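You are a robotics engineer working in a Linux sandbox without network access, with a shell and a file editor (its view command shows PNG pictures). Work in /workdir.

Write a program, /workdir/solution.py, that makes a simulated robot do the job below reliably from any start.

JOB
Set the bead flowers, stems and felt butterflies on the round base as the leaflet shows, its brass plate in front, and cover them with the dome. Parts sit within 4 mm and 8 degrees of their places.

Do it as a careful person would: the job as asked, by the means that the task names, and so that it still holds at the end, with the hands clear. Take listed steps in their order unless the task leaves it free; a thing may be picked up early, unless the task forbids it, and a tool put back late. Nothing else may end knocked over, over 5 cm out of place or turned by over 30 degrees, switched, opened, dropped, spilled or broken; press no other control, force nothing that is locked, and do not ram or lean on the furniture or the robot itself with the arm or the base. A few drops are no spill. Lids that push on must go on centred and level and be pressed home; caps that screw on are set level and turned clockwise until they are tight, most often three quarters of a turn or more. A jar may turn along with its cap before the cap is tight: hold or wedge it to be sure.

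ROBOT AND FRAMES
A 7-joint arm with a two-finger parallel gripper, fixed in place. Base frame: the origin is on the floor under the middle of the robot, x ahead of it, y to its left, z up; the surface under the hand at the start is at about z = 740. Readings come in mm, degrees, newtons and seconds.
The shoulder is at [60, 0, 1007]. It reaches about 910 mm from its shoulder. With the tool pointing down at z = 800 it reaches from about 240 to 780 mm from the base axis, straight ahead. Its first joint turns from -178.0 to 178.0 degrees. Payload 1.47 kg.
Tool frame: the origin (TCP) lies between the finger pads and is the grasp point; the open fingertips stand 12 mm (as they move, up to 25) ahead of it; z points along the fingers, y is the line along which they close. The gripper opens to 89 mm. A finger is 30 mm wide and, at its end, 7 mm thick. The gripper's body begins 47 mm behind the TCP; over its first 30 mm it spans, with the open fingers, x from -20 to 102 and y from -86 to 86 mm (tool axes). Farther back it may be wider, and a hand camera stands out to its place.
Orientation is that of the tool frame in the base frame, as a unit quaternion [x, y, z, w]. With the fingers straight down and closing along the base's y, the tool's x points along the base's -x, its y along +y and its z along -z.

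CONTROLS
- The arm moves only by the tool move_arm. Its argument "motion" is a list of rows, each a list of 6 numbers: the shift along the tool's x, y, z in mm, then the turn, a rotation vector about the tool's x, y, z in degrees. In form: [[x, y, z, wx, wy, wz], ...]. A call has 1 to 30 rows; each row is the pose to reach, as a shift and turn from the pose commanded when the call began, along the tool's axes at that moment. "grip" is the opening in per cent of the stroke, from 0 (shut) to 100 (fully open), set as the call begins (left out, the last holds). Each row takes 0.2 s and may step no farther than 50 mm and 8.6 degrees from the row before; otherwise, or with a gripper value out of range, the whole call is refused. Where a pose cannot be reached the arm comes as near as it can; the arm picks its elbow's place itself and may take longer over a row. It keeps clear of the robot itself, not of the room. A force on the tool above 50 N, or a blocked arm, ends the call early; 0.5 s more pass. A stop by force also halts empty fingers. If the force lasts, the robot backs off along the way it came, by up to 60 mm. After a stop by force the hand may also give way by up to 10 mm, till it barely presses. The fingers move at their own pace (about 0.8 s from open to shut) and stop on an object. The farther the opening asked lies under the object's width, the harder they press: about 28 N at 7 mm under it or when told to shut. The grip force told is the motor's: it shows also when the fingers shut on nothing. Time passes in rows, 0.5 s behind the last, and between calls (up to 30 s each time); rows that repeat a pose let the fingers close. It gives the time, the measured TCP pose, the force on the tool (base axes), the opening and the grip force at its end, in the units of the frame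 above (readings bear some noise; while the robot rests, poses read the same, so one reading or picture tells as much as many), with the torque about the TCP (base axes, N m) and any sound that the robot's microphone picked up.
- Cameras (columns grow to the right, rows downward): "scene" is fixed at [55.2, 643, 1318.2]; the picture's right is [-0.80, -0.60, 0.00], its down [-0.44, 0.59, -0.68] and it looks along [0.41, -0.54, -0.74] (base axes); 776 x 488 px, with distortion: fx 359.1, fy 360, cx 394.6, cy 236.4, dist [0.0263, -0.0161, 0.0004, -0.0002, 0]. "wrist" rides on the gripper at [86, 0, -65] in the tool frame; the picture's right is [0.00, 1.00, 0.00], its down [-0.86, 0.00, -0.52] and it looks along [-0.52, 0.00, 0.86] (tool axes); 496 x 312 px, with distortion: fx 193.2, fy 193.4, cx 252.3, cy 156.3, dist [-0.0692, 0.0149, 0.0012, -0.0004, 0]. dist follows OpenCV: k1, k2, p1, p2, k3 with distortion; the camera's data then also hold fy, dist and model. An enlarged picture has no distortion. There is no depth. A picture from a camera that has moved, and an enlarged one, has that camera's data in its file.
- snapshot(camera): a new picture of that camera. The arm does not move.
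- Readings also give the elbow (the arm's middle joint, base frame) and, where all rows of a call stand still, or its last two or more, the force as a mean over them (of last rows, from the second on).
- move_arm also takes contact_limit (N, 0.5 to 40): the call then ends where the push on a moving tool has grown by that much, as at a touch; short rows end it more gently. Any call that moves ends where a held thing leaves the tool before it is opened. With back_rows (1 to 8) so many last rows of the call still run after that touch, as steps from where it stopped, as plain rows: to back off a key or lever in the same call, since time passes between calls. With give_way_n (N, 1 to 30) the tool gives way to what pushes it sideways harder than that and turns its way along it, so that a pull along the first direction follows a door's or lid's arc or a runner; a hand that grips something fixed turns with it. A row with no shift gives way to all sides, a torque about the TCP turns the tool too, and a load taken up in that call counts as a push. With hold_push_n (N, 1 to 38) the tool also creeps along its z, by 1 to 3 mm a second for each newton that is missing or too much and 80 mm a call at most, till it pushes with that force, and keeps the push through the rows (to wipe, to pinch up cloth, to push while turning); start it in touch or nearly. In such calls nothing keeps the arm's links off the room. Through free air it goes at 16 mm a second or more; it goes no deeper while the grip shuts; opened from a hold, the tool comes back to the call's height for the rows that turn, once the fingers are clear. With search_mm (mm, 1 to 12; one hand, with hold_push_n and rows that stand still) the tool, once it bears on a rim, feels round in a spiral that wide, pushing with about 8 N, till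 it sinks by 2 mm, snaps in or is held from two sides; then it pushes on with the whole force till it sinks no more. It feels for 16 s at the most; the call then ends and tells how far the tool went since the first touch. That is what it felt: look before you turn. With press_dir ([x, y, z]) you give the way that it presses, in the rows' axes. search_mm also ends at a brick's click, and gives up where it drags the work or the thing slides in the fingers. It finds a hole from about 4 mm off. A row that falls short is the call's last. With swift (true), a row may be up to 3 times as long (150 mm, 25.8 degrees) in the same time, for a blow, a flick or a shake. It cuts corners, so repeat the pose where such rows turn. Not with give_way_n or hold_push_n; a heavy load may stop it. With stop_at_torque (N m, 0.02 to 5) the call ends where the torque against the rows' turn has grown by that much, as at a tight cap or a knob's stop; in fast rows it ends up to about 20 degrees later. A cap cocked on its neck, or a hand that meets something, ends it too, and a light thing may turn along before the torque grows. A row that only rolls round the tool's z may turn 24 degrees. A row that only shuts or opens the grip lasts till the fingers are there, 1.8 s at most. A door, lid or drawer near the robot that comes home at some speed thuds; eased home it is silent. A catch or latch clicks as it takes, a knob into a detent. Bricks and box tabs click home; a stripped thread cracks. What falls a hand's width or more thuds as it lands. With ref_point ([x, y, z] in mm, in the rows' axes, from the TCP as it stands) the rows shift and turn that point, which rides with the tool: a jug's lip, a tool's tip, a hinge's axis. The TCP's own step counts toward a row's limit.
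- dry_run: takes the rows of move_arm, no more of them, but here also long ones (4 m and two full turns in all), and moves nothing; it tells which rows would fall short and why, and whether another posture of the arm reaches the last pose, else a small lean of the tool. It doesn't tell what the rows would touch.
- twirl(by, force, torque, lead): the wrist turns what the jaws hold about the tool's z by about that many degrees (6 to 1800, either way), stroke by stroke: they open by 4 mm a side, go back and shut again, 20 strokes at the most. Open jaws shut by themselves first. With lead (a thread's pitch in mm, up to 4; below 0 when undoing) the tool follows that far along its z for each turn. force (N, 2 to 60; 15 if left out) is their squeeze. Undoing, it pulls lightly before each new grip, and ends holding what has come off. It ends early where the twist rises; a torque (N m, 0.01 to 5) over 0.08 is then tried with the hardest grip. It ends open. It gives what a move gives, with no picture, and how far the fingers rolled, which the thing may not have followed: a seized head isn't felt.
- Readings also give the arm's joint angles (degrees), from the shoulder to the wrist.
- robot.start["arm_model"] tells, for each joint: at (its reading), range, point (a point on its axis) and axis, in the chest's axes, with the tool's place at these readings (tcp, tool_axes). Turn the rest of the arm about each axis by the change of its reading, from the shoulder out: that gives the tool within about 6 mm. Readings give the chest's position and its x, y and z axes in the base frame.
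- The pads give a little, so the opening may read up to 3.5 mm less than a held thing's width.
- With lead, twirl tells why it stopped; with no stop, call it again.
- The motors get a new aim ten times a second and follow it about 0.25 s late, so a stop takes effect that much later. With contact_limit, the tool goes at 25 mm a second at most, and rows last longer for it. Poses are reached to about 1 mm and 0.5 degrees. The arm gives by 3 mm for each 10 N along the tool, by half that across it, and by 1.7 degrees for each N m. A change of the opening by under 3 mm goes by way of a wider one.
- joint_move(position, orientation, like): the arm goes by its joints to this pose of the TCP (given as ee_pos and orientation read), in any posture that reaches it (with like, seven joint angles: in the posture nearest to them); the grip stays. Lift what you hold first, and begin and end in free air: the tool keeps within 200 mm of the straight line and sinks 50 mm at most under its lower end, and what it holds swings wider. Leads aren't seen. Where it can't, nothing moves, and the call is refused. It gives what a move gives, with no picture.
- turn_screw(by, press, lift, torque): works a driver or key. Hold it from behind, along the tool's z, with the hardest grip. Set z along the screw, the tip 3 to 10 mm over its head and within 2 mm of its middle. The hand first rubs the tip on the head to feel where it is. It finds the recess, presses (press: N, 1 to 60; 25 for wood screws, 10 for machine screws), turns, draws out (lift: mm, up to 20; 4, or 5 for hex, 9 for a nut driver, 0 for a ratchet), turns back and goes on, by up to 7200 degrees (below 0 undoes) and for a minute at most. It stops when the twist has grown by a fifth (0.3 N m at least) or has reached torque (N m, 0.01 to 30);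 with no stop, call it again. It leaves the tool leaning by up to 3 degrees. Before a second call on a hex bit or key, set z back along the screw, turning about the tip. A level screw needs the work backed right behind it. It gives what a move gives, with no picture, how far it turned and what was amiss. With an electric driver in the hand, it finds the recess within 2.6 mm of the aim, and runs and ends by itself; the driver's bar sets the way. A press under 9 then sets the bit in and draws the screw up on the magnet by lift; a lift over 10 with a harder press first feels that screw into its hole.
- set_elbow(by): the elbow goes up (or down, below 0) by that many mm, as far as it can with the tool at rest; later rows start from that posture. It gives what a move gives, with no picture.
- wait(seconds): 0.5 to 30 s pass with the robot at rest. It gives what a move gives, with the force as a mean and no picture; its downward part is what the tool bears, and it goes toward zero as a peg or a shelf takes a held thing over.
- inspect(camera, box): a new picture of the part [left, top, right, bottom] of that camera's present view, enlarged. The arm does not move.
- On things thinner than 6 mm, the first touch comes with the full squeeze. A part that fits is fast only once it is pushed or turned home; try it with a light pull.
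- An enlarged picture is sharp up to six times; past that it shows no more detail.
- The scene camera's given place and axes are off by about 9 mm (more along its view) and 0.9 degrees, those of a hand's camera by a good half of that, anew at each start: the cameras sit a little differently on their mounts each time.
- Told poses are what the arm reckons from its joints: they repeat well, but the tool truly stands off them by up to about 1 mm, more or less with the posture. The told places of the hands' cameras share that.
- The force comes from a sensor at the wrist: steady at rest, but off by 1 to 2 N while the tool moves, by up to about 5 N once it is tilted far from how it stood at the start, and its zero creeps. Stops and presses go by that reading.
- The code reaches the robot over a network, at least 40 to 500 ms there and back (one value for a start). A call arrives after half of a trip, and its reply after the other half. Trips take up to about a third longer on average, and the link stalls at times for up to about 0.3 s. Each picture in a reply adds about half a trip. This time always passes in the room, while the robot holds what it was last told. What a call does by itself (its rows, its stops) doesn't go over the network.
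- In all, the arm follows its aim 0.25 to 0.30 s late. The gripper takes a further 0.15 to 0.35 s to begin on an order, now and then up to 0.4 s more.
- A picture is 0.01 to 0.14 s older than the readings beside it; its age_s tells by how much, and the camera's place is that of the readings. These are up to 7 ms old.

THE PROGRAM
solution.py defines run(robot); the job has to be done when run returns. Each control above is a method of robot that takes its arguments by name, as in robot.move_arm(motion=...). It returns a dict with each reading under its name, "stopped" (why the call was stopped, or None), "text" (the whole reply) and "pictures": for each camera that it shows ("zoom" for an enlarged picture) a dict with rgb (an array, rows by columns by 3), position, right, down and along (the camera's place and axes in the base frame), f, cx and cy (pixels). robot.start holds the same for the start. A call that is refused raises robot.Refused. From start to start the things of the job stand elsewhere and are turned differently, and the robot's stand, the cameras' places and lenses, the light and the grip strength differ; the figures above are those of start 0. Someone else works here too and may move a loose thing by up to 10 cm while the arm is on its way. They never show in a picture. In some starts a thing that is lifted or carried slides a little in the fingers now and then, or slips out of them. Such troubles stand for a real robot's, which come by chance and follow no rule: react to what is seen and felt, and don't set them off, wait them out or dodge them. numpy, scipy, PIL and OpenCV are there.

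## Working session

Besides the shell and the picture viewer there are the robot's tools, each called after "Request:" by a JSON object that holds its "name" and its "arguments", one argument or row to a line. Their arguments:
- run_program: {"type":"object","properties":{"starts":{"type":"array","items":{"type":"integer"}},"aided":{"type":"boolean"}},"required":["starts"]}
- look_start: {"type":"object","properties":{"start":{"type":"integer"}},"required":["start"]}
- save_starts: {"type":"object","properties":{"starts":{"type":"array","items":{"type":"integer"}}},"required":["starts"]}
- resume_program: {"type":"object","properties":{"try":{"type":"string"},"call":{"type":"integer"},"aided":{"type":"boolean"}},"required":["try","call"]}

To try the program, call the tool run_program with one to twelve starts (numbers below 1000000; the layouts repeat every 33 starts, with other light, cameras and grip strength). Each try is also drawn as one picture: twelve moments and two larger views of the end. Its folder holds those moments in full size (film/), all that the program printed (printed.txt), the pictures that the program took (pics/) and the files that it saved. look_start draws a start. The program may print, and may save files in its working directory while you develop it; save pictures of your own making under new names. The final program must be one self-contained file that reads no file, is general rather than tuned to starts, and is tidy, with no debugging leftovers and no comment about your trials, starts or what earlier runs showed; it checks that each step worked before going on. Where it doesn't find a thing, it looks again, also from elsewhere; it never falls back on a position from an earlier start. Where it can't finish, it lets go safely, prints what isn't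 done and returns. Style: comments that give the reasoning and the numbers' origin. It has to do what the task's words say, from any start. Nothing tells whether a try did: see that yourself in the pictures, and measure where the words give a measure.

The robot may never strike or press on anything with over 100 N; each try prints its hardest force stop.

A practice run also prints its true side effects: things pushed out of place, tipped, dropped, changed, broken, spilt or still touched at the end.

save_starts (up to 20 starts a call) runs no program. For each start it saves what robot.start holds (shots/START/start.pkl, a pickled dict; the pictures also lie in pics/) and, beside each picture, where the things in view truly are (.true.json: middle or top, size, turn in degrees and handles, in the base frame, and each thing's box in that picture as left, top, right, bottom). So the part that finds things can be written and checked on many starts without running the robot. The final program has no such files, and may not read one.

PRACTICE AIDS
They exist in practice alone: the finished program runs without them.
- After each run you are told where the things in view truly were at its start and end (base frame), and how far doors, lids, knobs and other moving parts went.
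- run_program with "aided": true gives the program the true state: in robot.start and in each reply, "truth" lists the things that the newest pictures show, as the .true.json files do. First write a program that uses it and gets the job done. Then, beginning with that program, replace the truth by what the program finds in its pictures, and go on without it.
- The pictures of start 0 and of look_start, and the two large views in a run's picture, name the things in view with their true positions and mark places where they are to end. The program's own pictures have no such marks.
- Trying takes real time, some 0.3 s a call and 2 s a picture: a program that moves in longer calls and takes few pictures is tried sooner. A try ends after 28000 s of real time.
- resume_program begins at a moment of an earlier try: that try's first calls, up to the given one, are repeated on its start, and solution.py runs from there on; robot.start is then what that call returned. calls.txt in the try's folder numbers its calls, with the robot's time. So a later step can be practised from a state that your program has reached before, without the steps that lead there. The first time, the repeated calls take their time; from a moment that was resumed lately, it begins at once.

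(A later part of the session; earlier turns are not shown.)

```bash
cd /workdir && sed -n 1,450p src/p4b_job.py
```

```text
# ---------------------------------------------------------------------------------- the job

TRIES = 7  # for each part
DEAREST = 14  # the price of a grip that leaves the hand about 1 mm of room


def overhead(point, yaw, lean=0.):
    """A pose from which all is seen and nothing touched: the fingertips pass 20 mm over the leaflet."""
    return drawn_in(Pose(vec(point[:2], 1050), tool_axes(yaw, lean)))


class Job:
    def __init__(self, robot):
        self.robot, self.arm = robot, Arm(robot)
        self.parts = leaflet_parts()
        self.base = self.board = None
        self.load = self.hold = self.held = None  # the part in the fingers, by which hold, and its pose in the tool frame
        self.skew = np.zeros(3)  # what has to be added to that pose as a single picture gives it

    # ------------------------------------------------------------------------------ finding the base and the board

    def base_guesses(self, views):
        """Places of brown discs within reach, those first that several views agree on."""
        discs = [found for view in views for found in brown_discs(view) if 300 < norm(found[1][:2]) < 850]
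        return sorted((point for _, point in ranked(discs)),
                      key=lambda point: -sum(score for score, other in discs if norm(other - point) < 70))

    def find_base(self):
        """Goes over the likeliest discs until one has the base's holes; else turns about and looks anew."""
        arm, tried = self.arm, []
        views = [View(picture) for picture in self.robot.start['pictures'].values()]
        arm.move(arm.pose.raised_to(max(arm.pose.p[2], 1050)), opening=OPEN)
        for azimuth in (45, 0, -45, 90, -90, None):
            for guess in [point for point in self.base_guesses(views) if all(norm(point - p) > 70 for p in tried)][:2]:
                tried.append(guess)
                arm.unfold(overhead(guess - 30 * heading(outward(guess)), outward(guess) - 45, -10))
                for _, point in brown_discs(arm.snapshot())[:2]:
                    match = match_holes(arm.zoom(point, 100), point, 25)
                    if match:
                        self.base = match[0]
                        return
            if azimuth is not None:
                arm.unfold(overhead(SHOULDER + 450 * heading(azimuth), azimuth - 45))
                views = [arm.snapshot()]
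        raise Trouble('the base is nowhere to be seen')

    def calibrate(self):
        """Sees the holes from five sides, all of them above the dome's knob, and corrects the camera's mount."""
        arm, sightings = self.arm, []
        for roll, lean, height, back in ((-145, 20, 150, 100), (-75, -20, 160, -20), (140, -10, 170, 0),
                                         (70, 15, 160, 60), (0, 0, 160, -40)):
            yaw = outward(self.base.p) - 180 - roll
            arm.move(drawn_in(Pose(self.base.p + height * UP - back * heading(yaw), tool_axes(yaw, lean))))
            view = arm.zoom(self.base.p, 85)
            match = match_holes(view, self.base.p, 25)
            if match:
                self.base = match[0]
                sightings += [(view, name, view.project(point)) for name, point in match[1].items()]
        if len(sightings) < 15:
            raise Trouble("the base's holes cannot be made out")
        mount_error, base, misfit = calibrate(sightings, self.base)
        print('cal', mount_error.round(2), base.p.round(2), round(base.yaw, 2), round(misfit, 3))  # DEV
        if misfit > .3:
            raise Trouble('the views of the base do not agree')
        arm.mount_error, self.base = mount_error, base

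    def balance_white(self):
        """The felt round the base is grey; the less red part of what lies there leaves out wood and parts."""
        view = self.arm.snapshot()
        colours = view.sample(view.smooth, view.project(self.base.at(ring(125, -30, 120)))[None])[0] + 1
        redness = colours[:, 0] / colours[:, 2]
        grey = np.median(colours[(redness <= np.percentile(redness, 70)) & (colours.min(1) > 15)], axis=0)
        self.arm.gains = self.arm.gains * grey.mean() / grey

    def find_board(self):
        out = outward(self.base.p)
        self.arm.move(overhead(self.base.p + 20 * heading(out), out + 180, -8), opening=2)
        self.balance_white()
        view = self.arm.snapshot()
        board = find_board(view, self.base)
        if not board or support(FELT, board, view) < .35:
            raise Trouble('the board cannot be made out')
        self.board = board

    def base_marks(self):
        """The base's exact marks, which are the free holes and the flowers that are set, and the parts that hide them."""
        marks, to_base = [], self.base.inverse()
        for part in self.parts:
            if part.done and part.kind == 'flower':
                marks += placed(part.shape[:1], to_base @ self.place_of(part), 1)
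            elif part.done:
                marks += placed(part.shape, to_base @ part.pose, 0)
            elif part.has_pin:
                marks += placed(HOLE, Pose(HOLES[part.name], UPRIGHT), 1)
        return marks

    def screens(self):
        """The fingers and the loose parts, which may hide the base's marks too, in the base's frame."""
        arm, to_base = self.arm, self.base.inverse()
        screens = placed(finger_shape(arm.opening), to_base @ arm.pose, 0)
        for part in self.parts:
            if part.pose and not part.done:
                screens += placed(part.shape, to_base @ (arm.pose @ self.held if part is self.load else part.pose), 0)
        return screens

    def move_base(self, pose):
        """Takes the base's new pose; what is set on it has gone along."""
        for part in self.parts:
            if part.done:
                part.pose = pose @ self.base.inverse() @ part.pose
        self.base = pose

    def track_base(self, moved=False):
        """Follows the base by a few mm, looking from where the hand is, and tells the support of its marks.

        With few marks in view a fit wanders by a mm or two. So unless the base is known to have moved,
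        the new pose is taken only if it matches clearly better.
        """
        view, slack = self.arm.zoom(self.base.p, 95), 4 if moved else 2
        marks = self.base_marks() + self.screens()
        pose = fit(RIM + PLATE + marks, self.base, [view], (slack, slack, 0, 0, 0, slack), 2 * slack)
        before, after = support(marks, self.base, view), support(marks, pose, view)
        print('base', round(before, 2), round(after, 2), (pose.p - self.base.p).round(1), round(wrap(pose.yaw - self.base.yaw), 1))  # DEV
        if after > max(before + .1 * (not moved), SEEN):
            self.move_base(pose)
        return max(before, after)

    def refind_base(self):
        """Finds a base that may have been moved from above: its rim gives the middle, its marks the turn."""
        for roll in (0, 60, -60):
            self.look_down(self.base.p, outward(self.base.p) + 180 + roll, -15)
            found = []
            for point in [self.base.p] + [point for _, point in brown_discs(self.arm.snapshot())[:2]]:
                view, marks = self.arm.zoom(point, 125), PLATE + self.base_marks()
                rim = fit([RIM[0]._replace(trust=1)], Pose(vec(point[:2], self.base.p[2]), UPRIGHT), [view],
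                          (15, 15, 0, 0, 0, 0), 16)
                found += [best_shift(marks, Pose(rim.p, rz(yaw)), view, 6) for yaw in range(0, 360, 2)]
                found.append((support(marks, self.base, view) + .1, self.base))
            score, pose = max(found, key=first)
            print('refind', round(score, 2), pose.p.round(1), round(pose.yaw), pose is self.base)  # DEV
            if score > SEEN:
                moved = pose is not self.base
                self.move_base(pose)
                if self.track_base(moved) > SEEN:
                    return
        raise Trouble('the base is not seen')

    def base_stayed(self):
        """Tells whether the base is seen where it was; if not, it is found anew."""
        stayed = self.track_base() > SEEN
        if not stayed:
            self.refind_base()
        return stayed

    # ------------------------------------------------------------------------------ moving about

    def room(self, without=None):
        return Room(self.board, self.base, [part for part in self.parts if part not in (without, self.load)])

    def clearance(self, room, tool, opening):
        gaps = [room.hand_gap(tool, opening), room.hand_headroom(tool, opening)]
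        if self.load:
            pose = tool @ self.held
            gaps += [room.part_gap(self.load, pose), room.headroom(pose.at(self.load.body))]
        return min(gaps)

    def travel(self, goal, opening=None):
        """Up, across and down; across at the least height that leaves 15 mm to everything.

        A load rises only on the way, so that it would not fall far.
        """
        arm, room = self.arm, self.room()
        widths = (opening or arm.opening, arm.opening)

        def least(poses):
            return min(self.clearance(room, pose, width) for pose in poses for width in widths)

        def clear(start, end, wanted):
            return all(least([pose]) > wanted for rows in arm.way(start, end, 100, 50) for pose in rows)

        if norm(goal.p - arm.pose.p) < 120 and clear(arm.pose, goal, np.clip(least([arm.pose, goal]) - 1, 2, 15)):
            return arm.move(goal, opening=opening)
        for height in np.arange(arm.pose.p[2] if self.load else max(arm.pose.p[2], goal.p[2]), 1150, 6 if self.load else 12):
            start, end = drawn_in(arm.pose.raised_to(height)), drawn_in(goal.raised_to(max(height, goal.p[2])))
            if clear(start, end, 15):
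                break
        else:
            raise Trouble('there is no clear way')
        for stop in (start, end, goal):
            if not arm.near(stop, 1):
                arm.move(stop, opening=opening if stop is end else None)
        if opening and abs(opening - arm.opening) > 3:
            arm.grip(opening)

    def look_down(self, point, yaw, lean, opening=None):
        """Goes high over the point; higher still with a load that hangs far down."""
        pose, room = overhead(point, yaw, lean), self.room()
        while self.clearance(room, pose, OPEN) < 15 and pose.p[2] < 1130:
            pose = drawn_in(pose.shifted(10 * UP))
        self.travel(pose, opening)

    def rolling(self, tool):
        """A small price on turning the wrist from where it is."""
        return abs(posture(tool)[1] - self.arm.roll) / 400

    # ------------------------------------------------------------------------------ finding the parts

    def close_up(self, part, pose, margin):
        """Enlarged picture of the part at that pose, with margin mm all round."""
        points = pose.at(part.points)
        sight = unit(points.mean(0) - (self.arm.pose @ MOUNT).p)
        middle = (points.min(0) + points.max(0)) / 2
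        return self.arm.zoom(middle, np.linalg.norm(np.cross(points - middle, sight), axis=1).max() + margin)

    def taken(self, part, pose):
        """Whether another part is known to be there, of which this is only a likeness."""
        middle = pose.at(np.outer([.6, 1], part.spot))
        # The glass is seen through, and butterflies, which may lie on one another, differ clearly in colour.
        others = [other for other in self.parts if other not in (part, self.load) and other.pose
                  and other.kind != 'dome' and not other.kind == part.kind == 'butterfly']
        return any(gap(other.boxes, other.pose.inverse().at(middle)) < 1 for other in others)

    def scans(self):
        """Yields sets of enlarged pictures of the board and the table round it, each set from another place above."""
        for x, turn in ((0, 0), (-220, 25), (220, -25), (0, 70), (0, -70)):
            # Shut fingers hide the least.
            self.look_down(self.board.at([x, 55, 0]), self.board.yaw + 270 + turn, 0, 2)
            columns = (-250, 0, 250) if x == 0 else (.3 * x, 1.5 * x)
            yield [self.arm.zoom(self.board.at([u, v, z]), 130) for u in columns for v, z in ((-80, 30), (80, 60))]

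    def survey(self):
        """Learns where all parts stand, so that the hand can keep clear of them."""
        for views in self.scans():
            room = self.room()
            found = [(score, pose, part) for part in self.parts if not part.pose
                     for score, pose in search(part, views, self.board.p, 520, room)]
            # The surest first: a weaker find in the same place is a likeness in colour only.
            for score, pose, part in ranked(found):
                if score > 1.3 * SEEN and not part.pose and not self.taken(part, pose):
                    part.pose = pose
                    print('survey', part, round(score, 2), pose.p.round(1), round(pose.tilt))  # DEV
            if all(part.pose for part in self.parts):
                return

    def vantages(self, part, opening):
        """Two poses round the part, from which the camera sees it below the fingertips.

        They are some 70 degrees apart; more for a flower, whose round head tells its tilt only from opposite sides.
        """
        apart = 130 if part.kind == 'flower' else 70
        room, others, spot, options = self.room(), self.room(part), part.pose.at(part.spot), []
        # A fallen butterfly shows its turn best on the side that has the patches.
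        face = part.pose.R[:, 2] if part.kind == 'butterfly' and 15 < part.pose.tilt < 120 else UP
        for yaw, lean in product(range(0, 360, 15), (0, 20)):
            axes = tool_axes(yaw, lean)
            for rise in (55, 85, 120, 170, 230):
                tool = Pose(spot - axes @ vec(50 - .45 * rise, 0, rise), axes)
                if reachable(tool) and self.clearance(room, tool, opening) > 18:
                    price = others.price(tool, opening, 0) + rise / 60 + lean / 40 + self.rolling(tool)
                    eye = (tool @ MOUNT).p
                    price += 4 * others.hides(eye, spot) + 4 * max(.5 - unit(eye - spot) @ face, 0)
                    options.append((price, yaw, tool))
                    break
        if not options:
            raise Trouble(f'{part} is out of reach')
        _, yaw, one = min(options, key=first)
        _, _, other = min(options, key=lambda option: option[0] + abs(abs(wrap(option[1] - yaw)) - apart) / 25)
        return one, other

    def examine(self, part):
        """Measures the part from two sides. Returns the two views, or None if it is not about where it was."""
        opening, pose, views, poses = holds_of(part)[0].opening, part.pose, [], []
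        for vantage in self.vantages(part, opening):
            self.travel(vantage, opening)
            view = self.close_up(part, pose, 22)
            score, seen = part.settle(part.align(pose, view, 15, range(-18, 19, 6))[1], view)
            if score < 2 * SEEN and not views:
                found = search(part, [view], pose.at(part.spot), 90, self.room(part))
                score, seen = ranked([(score + .1, seen)] + [one for one in found if not self.taken(part, one[1])])[0]
                if norm(seen.p - pose.p) > 25 and score > SEEN:
                    print('elsewhere', part, round(score, 2), seen.p.round(1), round(seen.tilt))  # DEV
                    part.pose = seen
                    return None
            if part.support(seen, view) < .8 * SEEN:
                print('unseen', part, round(score, 2))  # DEV
                part.pose = None
                return None
            pose = seen
            views.append(view)
            poses.append(seen)
        marks = part.points[::25] if part.kind == 'butterfly' else np.outer([.3, 1], part.spot)
        pose = triangulate(marks, poses, views)
        pose = part.fit(pose, views, 3, 4)
        unsure = pose.tilt > 15 or min(part.support(pose, view) for view in views) < 2 * SEEN
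        if part.kind == 'flower' or part.kind != 'dome' and unsure:
            pose = rethink(part, pose, views, self.room())
        scores = [part.support(pose, view) for view in views]
        print('examine', part, np.round(scores, 2), pose.p.round(1), round(pose.tilt, 1), round(pose.yaw, 1))  # DEV
        part.pose = pose if np.mean(scores) > 1.2 * SEEN and min(scores) > .8 * SEEN else None
        return views if part.pose else None

    def locate(self, part):
        """Examines the part where it was last seen, and else wherever the scans seem to show it."""
        def candidates():
            yield part.pose
            tried = []
            for views in self.scans():
                found = [pose for score, pose in search(part, views, self.board.p, 560, self.room(part))
                         if score > .8 * SEEN and not self.taken(part, pose)]
                for pose in found[:4]:
                    if all(norm(pose.at(part.spot) - spot) > 15 for spot in tried):
                        tried.append(pose.at(part.spot))
                        print('candidate', part, pose.p.round(1), round(pose.tilt))  # DEV
                        yield pose

        for part.pose in candidates():
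            for _ in range(3):
                views = part.pose and reachable_at_all(part.pose.p) and self.examine(part)
                if views:
                    return views
            part.pose = None
        part.tries += 3
        raise Trouble(f'{part} is nowhere to be seen')

    # ------------------------------------------------------------------------------ planning

    def place_of(self, part, spin=0.):
        """The part's pose in the finished display; spin turns the parts that are round."""
        if part.kind == 'dome':
            origin = -LEDGE_DROP * UP
        elif part.kind == 'butterfly':
            origin, spin = HOLES[part.stem.name] + (STEM_LENGTHS[part.stem.name] - HOLE_DEPTH - SOCKET_DEPTH) * UP, 0
        else:
            origin = HOLES[part.name] - HOLE_DEPTH * UP
        return self.base @ Pose(origin, rz(spin))

    def best_place(self, part, held, room):
        """(price, spin) of the best turn in which the part, so held, can be set."""
        width, options = holds_of(part)[0].width, []
        for spin in range(0, 1 if part.kind == 'butterfly' else 360, 15):
            tool = self.place_of(part, spin) @ held.inverse()
            # A pin that is let go half way into its hole drops home.
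            price = room.price(tool, width + 10, 125 if part.kind == 'dome' else 40, width, 8 * part.has_pin)
            options.append((price + self.rolling(tool), spin))
        return min(options, key=first)

    def taking(self, part, pose, grip, room):
        """Price of taking the part at that pose with that grip."""
        tool, width = pose @ grip.tool, grip.hold.width
        price = room.price(tool, grip.hold.opening, 30, width, 1.5)
        if price == np.inf or part.kind != 'dome' and hand_gap(grip.tool, width + 3, part.body) < 0:
            return np.inf
        again = sum(norm(tool.p - old.p) < 25 and norm(rotvec(tool.R.T @ old.R)) < 25 for old in part.failed)
        return price + self.rolling(tool) + 2 * again

    def best_grip(self, part, pose, room):
        """(price, grip) of the grip that best suits both the taking and the setting."""
        best, hold = (np.inf, None), holds_of(part)[0]
        # Leaning further back, the part would hide from the camera what it goes into, and a flower its pin too.
        least = -1 if part.kind == 'flower' else -24
        grips = [(grip.price + abs(grip.lean - hold.lean) / 20, grip) for grip in grips_of(part, pose)
                 if grip.hold.width == hold.width and least <= grip.lean <= 48 and (part.has_pin or pose.tilt < 15)]
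        for price, grip in sorted(grips, key=first):
            # Taking and setting cost at least 0.8 each.
            if price + 1.6 < best[0]:
                price += self.taking(part, pose, grip, room)
                if price + .8 < best[0]:
                    best = min(best, (price + self.best_place(part, grip.tool.inverse(), room)[0], grip), key=first)
        return best

    def rescue_grip(self, part, room):
        """The best grip, if any, to fetch a part that cannot be set from how it lies, and to put it down better."""
        best = (np.inf, None)
        for grip in grips_of(part, part.pose):
            if grip.price < best[0]:
                price = grip.price + self.taking(part, part.pose, grip, room)
                if price < best[0]:
                    price += laid(part, part.pose @ grip.tool, grip.tool.inverse(), grip.hold.width)[0]
                    best = min(best, (price, grip), key=first)
        return best[1]

    def pushes(self, part, room):
        """Shifts that take a lying part toward open ground within easy reach, on a free way; the best first."""
        found, body, middle = [], part.pose.at(part.body), part.pose.at(.85 * part.spot)
        gap_now, headroom_now = min(room.part_gap(part, part.pose), 3), min(room.headroom(body), 0)
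        # It may go off the base, but not off the board, nor toward the table's edge 40 mm in front of that.
        lowest, foremost = min(room.felt, body[:, 2].min() - 4), min(room.from_board.at(middle)[1], -140)
        for way in ring(1, n=24):
            options = []
            for length in range(10, 111, 10):
                end = middle + length * way
                if (room.floor(end[None])[0] < lowest or room.from_board.at(end)[1] < foremost - 1
                        or room.part_gap(part, part.pose.shifted(length * way)) < gap_now - 1
                        or room.headroom(body + length * way) < headroom_now - 1):
                    break
                options.append((room.open_round(end) - max(norm(end[:2]) - 680, 0) - length / 10, length * way))
            found += ranked(options[3:])[:1] + options[2:3]
        return [shift for _, shift in ranked(found)]

    def pusher(self, part, shift, room):
        """(price, pose) of the best pose from which the shut fingers push the part by that shift."""
        body, way, best = part.pose.at(part.body), unit(shift), (np.inf, None)
        for lean, turn in product((0, -15, 15, -30, 30, -45, -60), range(0, 360, 30)):
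            axes = tool_axes(bearing(way) + turn, lean)
            # They go for the part's middle of weight, broadside if they can, and low enough to meet a lying stem.
            tip = vec(part.pose.at(.85 * part.spot)[:2], body[:, 2].min() + 3 + 15 * abs(axes[2, 0]))
            tool = Pose(tip - fingertip(0) * axes[:, 2], axes)
            while hand_gap(tool, 0, body) < 3:
                tool = tool.shifted(-3 * way)
            price = abs(lean) / 30 + abs(axes[:, 0] @ way) + self.rolling(tool)
            for share in (0, 1, .33, .67):
                if price < best[0]:
                    price += room.price(tool.shifted(share * shift), 0, 30, short=2) / 4
            best = min(best, (price, tool), key=first)
        return best

    def free_place(self):
        """A pose on open felt for the held part, from which it can be taken again."""
        part, room = self.load, self.room()
        axes = laid(part, self.arm.pose, self.held, self.hold.width)[1]
        spots = [vec(self.board.at([x, y, 0])[:2], room.felt) for x in range(-300, 301, 30) for y in range(-120, 121, 30)]
        spots = [(room.open_round(spot), spot) for spot in spots if room.floor(spot[None])[0] == room.felt]
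        options = []
        for (free, spot), yaw in product(ranked(spots)[:8], range(0, 360, 30)):
            turn = rz(yaw) @ axes
            middle = turn @ (part.body.min(0) + part.body.max(0)) / 2
            pose = Pose(spot - vec(middle[:2], (part.body @ turn[2]).min()), turn)
            price = room.price(pose @ self.held.inverse(), self.hold.width + 10, 45, self.hold.width, 25)
            if room.part_gap(part, pose) > 8 and room.headroom(pose.at(part.body)) > -1:
                options.append((price + 100 / max(free, 1), pose))
        options = [option for option in sorted(options, key=first)[:16] if option[0] < np.inf]
        if not options:
            raise Trouble(f'there is no free place for {part}')
        return min(options, key=lambda option: option[0] + min(self.best_grip(part, option[1], room)[0], 20))[1]

    # ------------------------------------------------------------------------------ taking a part

    def fit_held(self, part, pose, view):
        """The pose that one view gives for a part between the pads, where it is free to slide and to nod."""
        frame = Pose(pose.at(self.hold.point), rz(tool_yaw(view.tool.R)))
        pitch = .3 if part.kind == 'dome' else 3
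        return fit(part.shape, pose, [view], (.5, .7, 1.5, pitch / 2, pitch, 2 * (part.kind == 'butterfly')), 3, frame)

    def measure_held(self, view=None):
        """Updates the held part's pose in the tool frame, and tells by how many mm its origin has moved."""
        part, before = self.load, self.held
        if abs(self.arm.opening - self.hold.width) > 5:
            raise Trouble(f'{part} has slipped')
```

```bash
cd /workdir && sed -n 451,900p src/p4b_job.py
```

```text
        view = view or self.close_up(part, self.arm.pose @ before, 14)
        expected = view.tool @ before.shifted(-self.skew)
        pivot, slides, guesses = expected.at(self.hold.point), np.arange(13.)[:, None] * -UP, []
        shifts = view.project(pivot + slides) - view.project(pivot)
        for nod in [0] if part.kind == 'dome' else range(-60, 61, 3):
            pose = expected.turned(rot(nod * view.tool.R[:, 1]), pivot)
            # It takes a clearly better match to believe in a slide or a nod.
            scores = supports(part.shape, pose, view, shifts) + .015 * slides[:, 2] - .015 * abs(nod) ** .7
            guesses.append((scores.max(), pose.shifted(slides[scores.argmax()])))
        pose = self.fit_held(part, max(guesses, key=first)[1], view)
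        score = support(part.shape, pose, view)
        print('held', part, round(score, 2), 'moved', ((pose.p - expected.p) @ rz(tool_yaw(view.tool.R))).round(2), 'rot', (rotvec(pose.R @ expected.R.T) @ rz(tool_yaw(view.tool.R))).round(1))  # DEV
        if score < .8 * SEEN:
            raise Trouble(f'{part} is not seen in the fingers')
        if part.kind == 'flower' and support([part.shape[0]._replace(trust=0), part.shape[1]], pose, view) < SEEN / 2:
            raise Trouble(f'the pin of {part} does not point down')
        self.held = (view.tool.inverse() @ pose).shifted(self.skew)
        return norm(self.held.p - before.p)

    def take_hold(self, part, grip, views):
        """Brings the open fingers round the part, looks at it once more from there, and shuts them."""
        arm, self.hold, room = self.arm, grip.hold, self.room(part)

        def aim():
            tool = part.pose @ grip.tool
            return tool.shifted(max(.8 - room.hand_headroom(tool, self.hold.width, self.hold.opening), 0) * UP)

        tool = aim()
        part.failed.append(tool)
        print('grip', part, self.hold.width, 'yaw', round(tool_yaw(tool.R)), 'lean', round(tool_lean(tool.R)), 'own', round(grip.lean), (grip.tool.inverse().at(self.hold.point)).round(1))  # DEV
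        rise = ((part.pose.at(part.body) - part.pose.at(self.hold.point)) @ way_out(tool)).max() + 18
        self.travel(tool.shifted(rise * way_out(tool)), self.hold.opening)
        if arm.go(tool, speed=25, contact_limit=4) and not arm.near(tool, 2.5):
            raise Trouble(f'the fingers met something beside {part}')
        beside, before = self.close_up(part, part.pose, 8), part.pose
        part.pose = part.fit(before, views + [beside], 2, 1, 3)
        print('beside', part, round(part.support(part.pose, beside), 2), (part.pose.at(part.spot) - before.at(part.spot)).round(2), round(part.pose.tilt, 1))  # DEV
        if part.support(part.pose, beside) < .8 * SEEN:
            raise Trouble(f'{part} is not between the fingers')
        if not arm.near(aim(), .7):
            arm.go(aim(), speed=15, contact_limit=4)
        # One view tells distance by size alone. What it makes of a butterfly's known pose is its bias, to be taken off.
        sight = unit(part.pose.at(part.spot) - beside.eye.p)
        bias = (self.fit_held(part, part.pose, beside).at(part.spot) - part.pose.at(part.spot)) @ sight
        self.skew = -bias * sight @ beside.tool.R * (part.kind == 'butterfly')
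        arm.grip(0)
        if not -5 < arm.opening - self.hold.width < 3:
            raise Trouble(f'the fingers shut to {arm.opening} mm on {part}, which is {self.hold.width} mm wide')
        self.load, self.held = part, arm.pose.inverse() @ part.pose

    def lift(self):
        """Slowly and straight up, out of the rack or off the peg."""
        self.arm.move(self.arm.pose.shifted(22 * UP), speed=25)

    def nudge(self, part, room):
        """Pushes a part into the open that lies too far out, or too near to other things, for any grip."""
        arm = self.arm
        # Pushing it back would only undo the last push.
        for shift in [shift for shift in self.pushes(part, room) if part.kind != 'dome' and unit(shift) @ part.pushed > -.5]:
            price, tool = self.pusher(part, shift, room)
            if price < np.inf:
                break
        else:
            part.pushed = np.zeros(3)
            raise Trouble(f'the hand has no room to take {part}')
        part.pushed = unit(shift)
        print('nudge', part, shift.round(), round(price, 1), round(tool_yaw(tool.R)), round(tool_lean(tool.R)))  # DEV
        tool = tool.shifted(max(1.5 - room.hand_headroom(tool, 0), 0) * UP)
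        self.travel(tool.shifted(45 * UP), 0.1)
        if not arm.go(tool, speed=25, contact_limit=3):
            arm.go(tool.shifted(shift), speed=20, contact_limit=3)
            part.pose = part.pose.shifted(vec((arm.pose.p - tool.p)[:2], 0))
            arm.move(arm.pose.shifted(-3 * unit(shift)))
        arm.move(arm.pose.shifted(45 * UP), speed=40)

    def pick(self, part):
        """Takes the part so that it can be set; one that lies badly is first put down in a better way."""
        for _ in range(6):
            views, room = self.locate(part), self.room(part)
            price, grip = self.best_grip(part, part.pose, room)
            print('plan', part, round(price, 2))  # DEV
            if price > DEAREST:
                grip = self.rescue_grip(part, room)
            if not grip or len(part.failed) > 1 and part.pose.tilt > 15:
                part.failed.clear()
                self.nudge(part, room)
                continue
            self.take_hold(part, grip, views)
            self.lift()
            if price <= DEAREST:
                return
            part.failed.clear()
            self.put_down()
        raise Trouble(f'{part} cannot be taken so that it can be set')

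    # ------------------------------------------------------------------------------ setting a part

    def bring(self, pose, **options):
        """Moves the held part to the pose; returns why it did not get there, or None."""
        stopped = self.arm.go(pose @ self.held.inverse(), **options)
        if self.arm.opening < self.hold.width - 5:
            raise Trouble(f'{self.load} has slipped')
        return stopped

    def let_go(self):
        """Opens and rises straight. A first small opening keeps a stem from tipping as the pads spring back."""
        arm, part, width = self.arm, self.load, self.arm.opening
        part.pose = arm.pose @ self.held
        self.load = self.held = None
        arm.grip(width + 3.5)
        arm.grip(width + 10)
        arm.move(arm.pose.shifted(25 * UP), speed=40)

    def lacking(self, pose):
        """By how much the hand has to stay over where it would bring the held part to that pose."""
        return .8 - self.room().hand_headroom(pose @ self.held.inverse(), self.arm.opening, self.arm.opening + 10)

    def put_down(self):
        """Puts the held part on open felt; it feels for the felt down to 2 mm under where that should be."""
        pose = self.free_place()
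        print('put down', self.load, pose.p.round(), round(pose.tilt), round(self.lacking(pose), 1))  # DEV
        pose = pose.shifted(max(self.lacking(pose), -2) * UP)
        self.travel(pose.shifted(27 * UP) @ self.held.inverse())
        self.bring(pose, speed=10, contact_limit=2)
        self.let_go()

    def see_hole(self, name, view):
        """Shifts the base's pose so that the hole lies where the view shows it; tells whether it is there."""
        expected = self.base.at(HOLES[name])
        points, score = hole_map(view, expected, 9)
        score *= np.linalg.norm(points - expected, axis=-1) < 3.5
        if score.max() < .15:
            return False
        shift = hole_centre(view, points[np.unravel_index(score.argmax(), score.shape)]) - expected
        print('hole', name, round(float(score.max()), 2), shift.round(2))  # DEV
        self.move_base(self.base.shifted(shift))
        return True

    def measure_stem(self, stem, views):
        """A stem has play in its hole, so its lean is fitted, about the middle of the part in the hole."""
        place = self.place_of(stem)
        pose = stem.pose if norm(stem.pose.p - place.p) < 2 else place
        stem.pose = fit(stem.shape_at(pose), pose, views, (.5, .5, .3, 3, 3, 0), 4, Pose(place.p + 8 * UP, UPRIGHT))
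        print('stem', stem, round(stem.support(stem.pose, views[-1]), 2), (stem.pose.at(stem.spot) - place.at(stem.spot)).round(2))  # DEV
        if stem.support(stem.pose, views[-1]) < .6 * SEEN:
            stem.done = False
            raise Trouble(f'{stem} is not seen in its hole')

    def enter(self, mouth):
        """Lowers the held part 5 mm past the pose mouth, and tells how far past it came.

        It goes at 5 mm/s, since a stop takes effect 0.3 s late. A pin may push the base into line, which
        takes 3 N; a butterfly would turn in the fingers under more than that.
        """
        self.bring(mouth.shifted(3 * UP), speed=40)
        rows = [mouth.shifted(-down * UP) @ self.held.inverse() for down in np.arange(-2, 5.1)]
        self.arm.send(rows, contact_limit=6 if self.load.has_pin else 3)
        return mouth.p[2] - (self.arm.pose @ self.held).p[2]

    def seat(self, place):
        """Lowers the held part to just over its seat, or as far as the hand has room, and lets it go."""
        self.bring(place.shifted(max(self.lacking(place), .5) * UP), speed=10, contact_limit=6)
        print('seat', self.load, ((self.arm.pose @ self.held).p - place.p).round(2), self.arm.force)  # DEV
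        self.let_go()

    def hover(self, part, height):
        """Brings the held part height mm over its place, looks at it and at the base, and tells the spin chosen."""
        for _ in range(4):
            price, spin = self.best_place(part, self.held, self.room())
            if price == np.inf:
                self.put_down()
                raise Trouble(f'the hand has no room to set {part} as it is held')
            self.travel(drawn_in(self.place_of(part, spin).shifted(height * UP) @ self.held.inverse()))
            moved = self.measure_held()
            if self.base_stayed() and moved < 4:
                return spin
        raise Trouble(f'{part} or the base does not keep still')

    def insert(self, part):
        """Sets a flower or stem in its hole, or a butterfly on its stem."""
        arm, stem = self.arm, part.stem
        spin, views = self.hover(part, 45), []
        if stem:
            views = [self.close_up(stem, stem.pose, 10)]
            self.measure_stem(stem, views)

        def mouth():
            """The part's pose as it is about to go in."""
            place = self.place_of(part, spin)
            return Pose(stem.pose.at(STEM_LENGTHS[stem.name] * UP) if stem else place.p + HOLE_DEPTH * UP, place.R)

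        # A pin finds its hole from 0.7 mm off. After two misses, the aim goes round in steps of about twice that.
        for attempt, offset in enumerate([(0, 0), (0, 0), (1.2, 0), (-1.2, 0), (0, 1.2), (0, -1.2), (2.4, 0), (-2.4, 0)]):
            # High enough that the pin's foot and the hole's ring stand apart in the picture.
            for height in (12, 9, 15) if stem else (22, 28, 18):
                self.travel(mouth().shifted(height * UP) @ self.held.inverse())
                points = np.r_[(arm.pose @ self.held).at(part.points), mouth().at(ring(8, -22 if stem else 0))]
                view = arm.zoom((points.min(0) + points.max(0)) / 2, .42 * np.ptp(points[:, 2]) + 16)
                if self.measure_held(view) < 1.5:
                    break
            if stem:
                self.measure_stem(stem, views + [view])
            elif not self.see_hole(part.name, view):
                self.refind_base()
                spin = self.hover(part, 45)
                continue
            offset = rz(tool_yaw(arm.pose.R)) @ vec(offset, 0)
            depth = self.enter(mouth().shifted(offset))
            print('enter', part, attempt, round(depth, 2), arm.force)  # DEV
            if depth > 3.5:
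                return self.seat(self.place_of(part, spin).shifted(offset))
            # Rim met rim. The picture cannot tell a shift along the line of sight, but the height of the touch does.
            sight = unit(mouth().p - view.eye.p)
            shift = np.clip((depth - .6) / sight[2], -2.5, 2.5) * sight @ arm.pose.R * (attempt == 0)
            self.skew, self.held = self.skew + shift, self.held.shifted(shift)
            arm.move(arm.pose.shifted(6 * UP))
        self.put_down()
        raise Trouble(f'{part} does not go in')

    def cover(self, dome):
        """Lowers the dome over the butterflies, which leave it 19 mm all round, onto the base's ledge."""
        arm, place = self.arm, self.place_of(dome, self.hover(dome, 135))
        self.bring(place.shifted(125 * UP))
        if self.bring(place.shifted(13 * UP), speed=25, contact_limit=3):
            raise Trouble('the dome met something on its way down')
        for _ in range(6):
            hanging = arm.torque
            self.bring(place.shifted(-3 * UP), speed=6, contact_limit=4)
            print('dome down', ((arm.pose @ self.held).p - place.p).round(1), arm.force, arm.torque - hanging)  # DEV
            if (arm.pose @ self.held).p[2] < place.p[2] + LEDGE_DROP / 3:
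                return self.let_go()
            # The rim stands on the platform, 8 mm higher. The torque tells on which side, and that way it must go.
            side = unit(np.cross(UP, arm.torque - hanging))
            self.held = self.held.shifted(-3 * side @ arm.pose.R)
            self.bring(place.shifted(13 * UP), speed=15)
        raise Trouble('the dome does not go down onto the ledge')

    # ------------------------------------------------------------------------------ checking and mending

    def misplacement(self, part, pose):
        """How far the pose is off the part's place, as a share of the job's 4 mm and 8 degrees."""
        place = self.place_of(part, pose.yaw - self.base.yaw)
        shift = pose.at(part.spot) - place.at(part.spot)
        if part.kind in ('flower', 'dome'):
            # These cannot come down so far anywhere but in their seats, so their height tells the most.
            shift[:2] /= 1.5
        return max(norm(shift) / 4, norm(rotvec(pose.R @ place.R.T)) / 8)

    def confirm(self, part):
        """Looks at a part that has been let go, and moves it upright while it leans in its seat."""
        for attempt in range(6):
            views = self.examine(part)
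            if not views:
                raise Trouble(f'{part} is not seen in its place')
            self.base_stayed()
            place, off = self.place_of(part, part.pose.yaw - self.base.yaw), self.misplacement(part, part.pose)
            print('check', part, round(off, 2), (part.pose.at(part.spot) - place.at(part.spot)).round(1), rotvec(part.pose.R @ place.R.T).round(1))  # DEV
            if part.kind in ('flower', 'dome'):
                if off > .9:
                    raise Trouble(f'{part} is not in its seat')
                break
            # A stem stands on its flat foot, or it tips over to the hole's wall, by some 4 degrees.
            if off < .6 + .06 * attempt:
                break
            seated = abs(part.pose.p[2] - place.p[2]) < 3 and norm(part.pose.p - place.p) < 9 and part.pose.tilt < 15
            grip = self.best_grip(part, part.pose, self.room(part))[1]
            if not (seated and grip):
                raise Trouble(f'{part} is not in its seat')
            if attempt == 5:
                print(f'Leaning in its seat: {part}, by {4 * off:.1f} mm')
                break
            # A butterfly takes its stem along.
            self.take_hold(part, grip, views)
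            part.failed.clear()
            self.bring(place.shifted(1.5 * UP), speed=5)
            self.seat(place)
        part.done = True

    def doubtful(self):
        """The set flowers and butterflies that seem off, in pictures of the whole display from three sides."""
        dome, views = self.parts[-1], []
        for turn in (-50, 0, 50):
            yaw = self.board.yaw + 270 + turn
            self.travel(drawn_in(Pose(self.base.p + (190 if dome.done else 150) * UP + 40 * heading(yaw), tool_axes(yaw))), OPEN)
            views.append(self.arm.zoom(self.base.p + 30 * UP, 85))
        self.base_stayed()
        found = []
        for part in self.parts:
            if part.done and part.kind in ('flower', 'butterfly'):
                others = [other for other in self.parts if other.done and other is not part]
                shape = part.shape_at(part.pose) + [one for other in others
                                                    for one in placed(other.shape, part.pose.inverse() @ other.pose, 0)]
                # A butterfly can only have tipped over with its stem, about the middle of the hole.
                pivot = Pose(self.place_of(part.stem or part).p + 8 * UP, UPRIGHT)
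                pose = fit(shape, part.pose, views, (.3, .3, .3, 3, 3, 3) if part.stem else (1, 1, 1, 0, 0, 0), 6, pivot)
                scores = [support(shape, pose, view) for view in views]
                print('review', part, np.round(scores, 2), round(self.misplacement(part, pose), 2))  # DEV
                if max(scores) < SEEN or self.misplacement(part, pose) > .85:
                    found.append(part)
        return found

    def review(self):
        """Looks whether what is set still stands. What seems off is looked at closely, for which the dome comes off."""
        parts, dome = self.doubtful(), self.parts[-1]
        if parts and dome.done:
            dome.done = False
            self.pick(dome)
            self.put_down()
        for part in parts:
            part.done = False
            self.confirm(part)

    def spanner(self, pair, turn):
        """(price, rows, opening) of a stroke that turns the base by means of this pair of flowers.

        The base is too wide to grip. The open fingers' edges push the two heads in opposite ways instead,
        like a pin spanner. The first and the last row stand 6 degrees back from the heads.
        """
        one, other = (self.place_of(flower).raised_to(self.base.p[2]).p for flower in pair)
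        # A head lies half a finger's width and its own radius beside the middle of a finger's 7 mm edge.
        middle, half, beside, way = (one + other) / 2, norm(one - other) / 2, 15 + 15.2, np.sign(turn)
        opening = 2 * (np.sqrt(half ** 2 - beside ** 2) - 3.5)
        yaw = bearing(one - other) - 90 - way * np.degrees(np.arcsin(beside / half))
        touch = Pose(middle + (fingertip(opening) + 2) * UP, tool_axes(yaw))
        # The fingers also bear down on the heads, which draws the point that the base turns about toward them.
        pivot = self.base.p + .2 * (middle - self.base.p)
        rows = [touch.turned(rz(angle), pivot) for angle in np.linspace(0, turn, int(abs(turn) / 2) + 2)]
        rows = [rows[0].turned(rz(-6 * way), middle), *rows, rows[-1], rows[-1].turned(rz(-6 * way), rows[-1].p)]
        room = Room(self.board, self.base, [part for part in self.parts if not (part.kind == 'flower' and part.done)])
        price = max(room.price(row, opening, 30) + 9 * (abs(posture(row)[1]) > 168) for row in rows)
        return price + self.rolling(rows[0]) + norm(pivot - self.base.p), rows, opening

    def turn_base(self):
        """Turns the base's plate to the board's front, in strokes so short that the heads stay on the fingers' edges."""
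        arm, flowers = self.arm, [part for part in self.parts if part.kind == 'flower' and part.done]
        for _ in range(16):
            turn = wrap(self.board.yaw - self.base.yaw)
            if abs(turn) < 3:
                return
            # The flowers' play in their holes takes up the first 3 degrees.
            stroke = np.clip(turn, -20, 20)
            options = [self.spanner(pair, stroke + 3 * np.sign(turn)) for pair in permutations(flowers, 2)]
            price, rows, opening = min(options, key=first, default=(np.inf, None, None))
            if price == np.inf:
                raise Trouble('the hand has no room to turn the base')
            self.travel(rows[0].shifted(20 * UP), opening)
            if arm.go(rows[0], speed=20, contact_limit=4):
                arm.move(arm.pose.shifted(25 * UP), speed=40)
                self.refind_base()
                continue
            arm.send(rows[1:], contact_limit=20)
            print('turned', round(stroke), arm.force)  # DEV
            arm.move(arm.pose.shifted(25 * UP), speed=40)
            self.move_base(self.base.turned(rz(stroke), self.base.p))
            self.travel(drawn_in(Pose(self.base.p + 110 * UP + 50 * heading(tool_yaw(arm.pose.R)), arm.pose.R)))
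            if self.track_base(moved=True) < 2 * SEEN:
                self.refind_base()
        raise Trouble('the base does not turn')

    # ------------------------------------------------------------------------------ the whole

    def set_part(self, part):
        if self.load not in (None, part):
            self.put_down()
        if not self.load:
            self.pick(part)
        if part.kind == 'dome':
            self.cover(part)
        else:
            self.insert(part)
        part.failed.clear()
        self.confirm(part)

    def recover(self):
        """Gets clear after a step that failed. What still hangs in the fingers, however it does, is put down."""
        arm = self.arm
        if self.load:
            arm.grip(0)
            self.hold = self.hold._replace(width=arm.opening)
            if arm.opening < 2.5:
                self.load.failed.clear()
                self.load = self.held = None
        if not self.load and arm.opening > 2.5:
            arm.grip(min(arm.opening + 6, OPEN))
        rise = np.clip(1060 - arm.pose.p[2], 1, 130 if self.load is self.parts[-1] else 40)
        if arm.go(drawn_in(arm.pose.shifted(rise * UP)), speed=40) == FELL_SHORT:
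            arm.unfold(overhead(arm.pose.p, outward(arm.pose.p) + 180))
        if self.load:
            self.put_down()

    def attempt(self, step, *arguments):
        """Runs a step and tells whether it worked; if not, it says why and gets clear."""
        try:
            step(*arguments)
            return True
        except Trouble as trouble:
            print('Trouble:', trouble)
        for _ in range(3):
            try:
                self.recover()
                break
            except Trouble as trouble:
                print('Trouble in getting clear:', trouble)
        return False

    def prepare(self):
        self.find_base()
        self.calibrate()
        self.find_board()
        self.survey()

    def set_parts(self, parts):
        """Sets the parts in their order. A butterfly waits for its stem.

        The flowers make one step of the leaflet, and so do the stems: there, one that has failed lets the
        others go first, which also makes room round it.
        """
        while waiting := [part for part in parts if not part.done and part.tries < TRIES
                          and (not part.stem or part.stem.done)]:
            step = [part for part in waiting if part.kind == waiting[0].kind and part.has_pin] or waiting[:1]
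            part = min(step, key=lambda part: part.tries // 3)
            part.tries += 1
            self.attempt(self.set_part, part)

    def work(self):
        """Returns what is not done."""
        if not (self.board or any(self.attempt(self.prepare) for _ in range(3))):
            return ['the whole display']
        self.set_parts(self.parts[:3])
        any(self.attempt(self.turn_base) for _ in range(3))
        for _ in range(5):
            self.set_parts(self.parts[:-1])
            if not all(part.done for part in self.parts[:-1]):
                break
            if self.attempt(self.review):
                self.set_parts(self.parts)
                if self.attempt(self.review) and self.parts[-1].done:
                    break
        self.attempt(self.look_down, self.base.p, self.board.yaw + 270, -8, OPEN)
        turned_off = ["the base's plate in front"] * (abs(wrap(self.board.yaw - self.base.yaw)) > 8)
        return [str(part) for part in self.parts if not part.done] + turned_off


def run(robot):
    left = Job(robot).work()
    print('Not done: ' + ', '.join(left) if left else 'Done: all parts are set and covered.')
```

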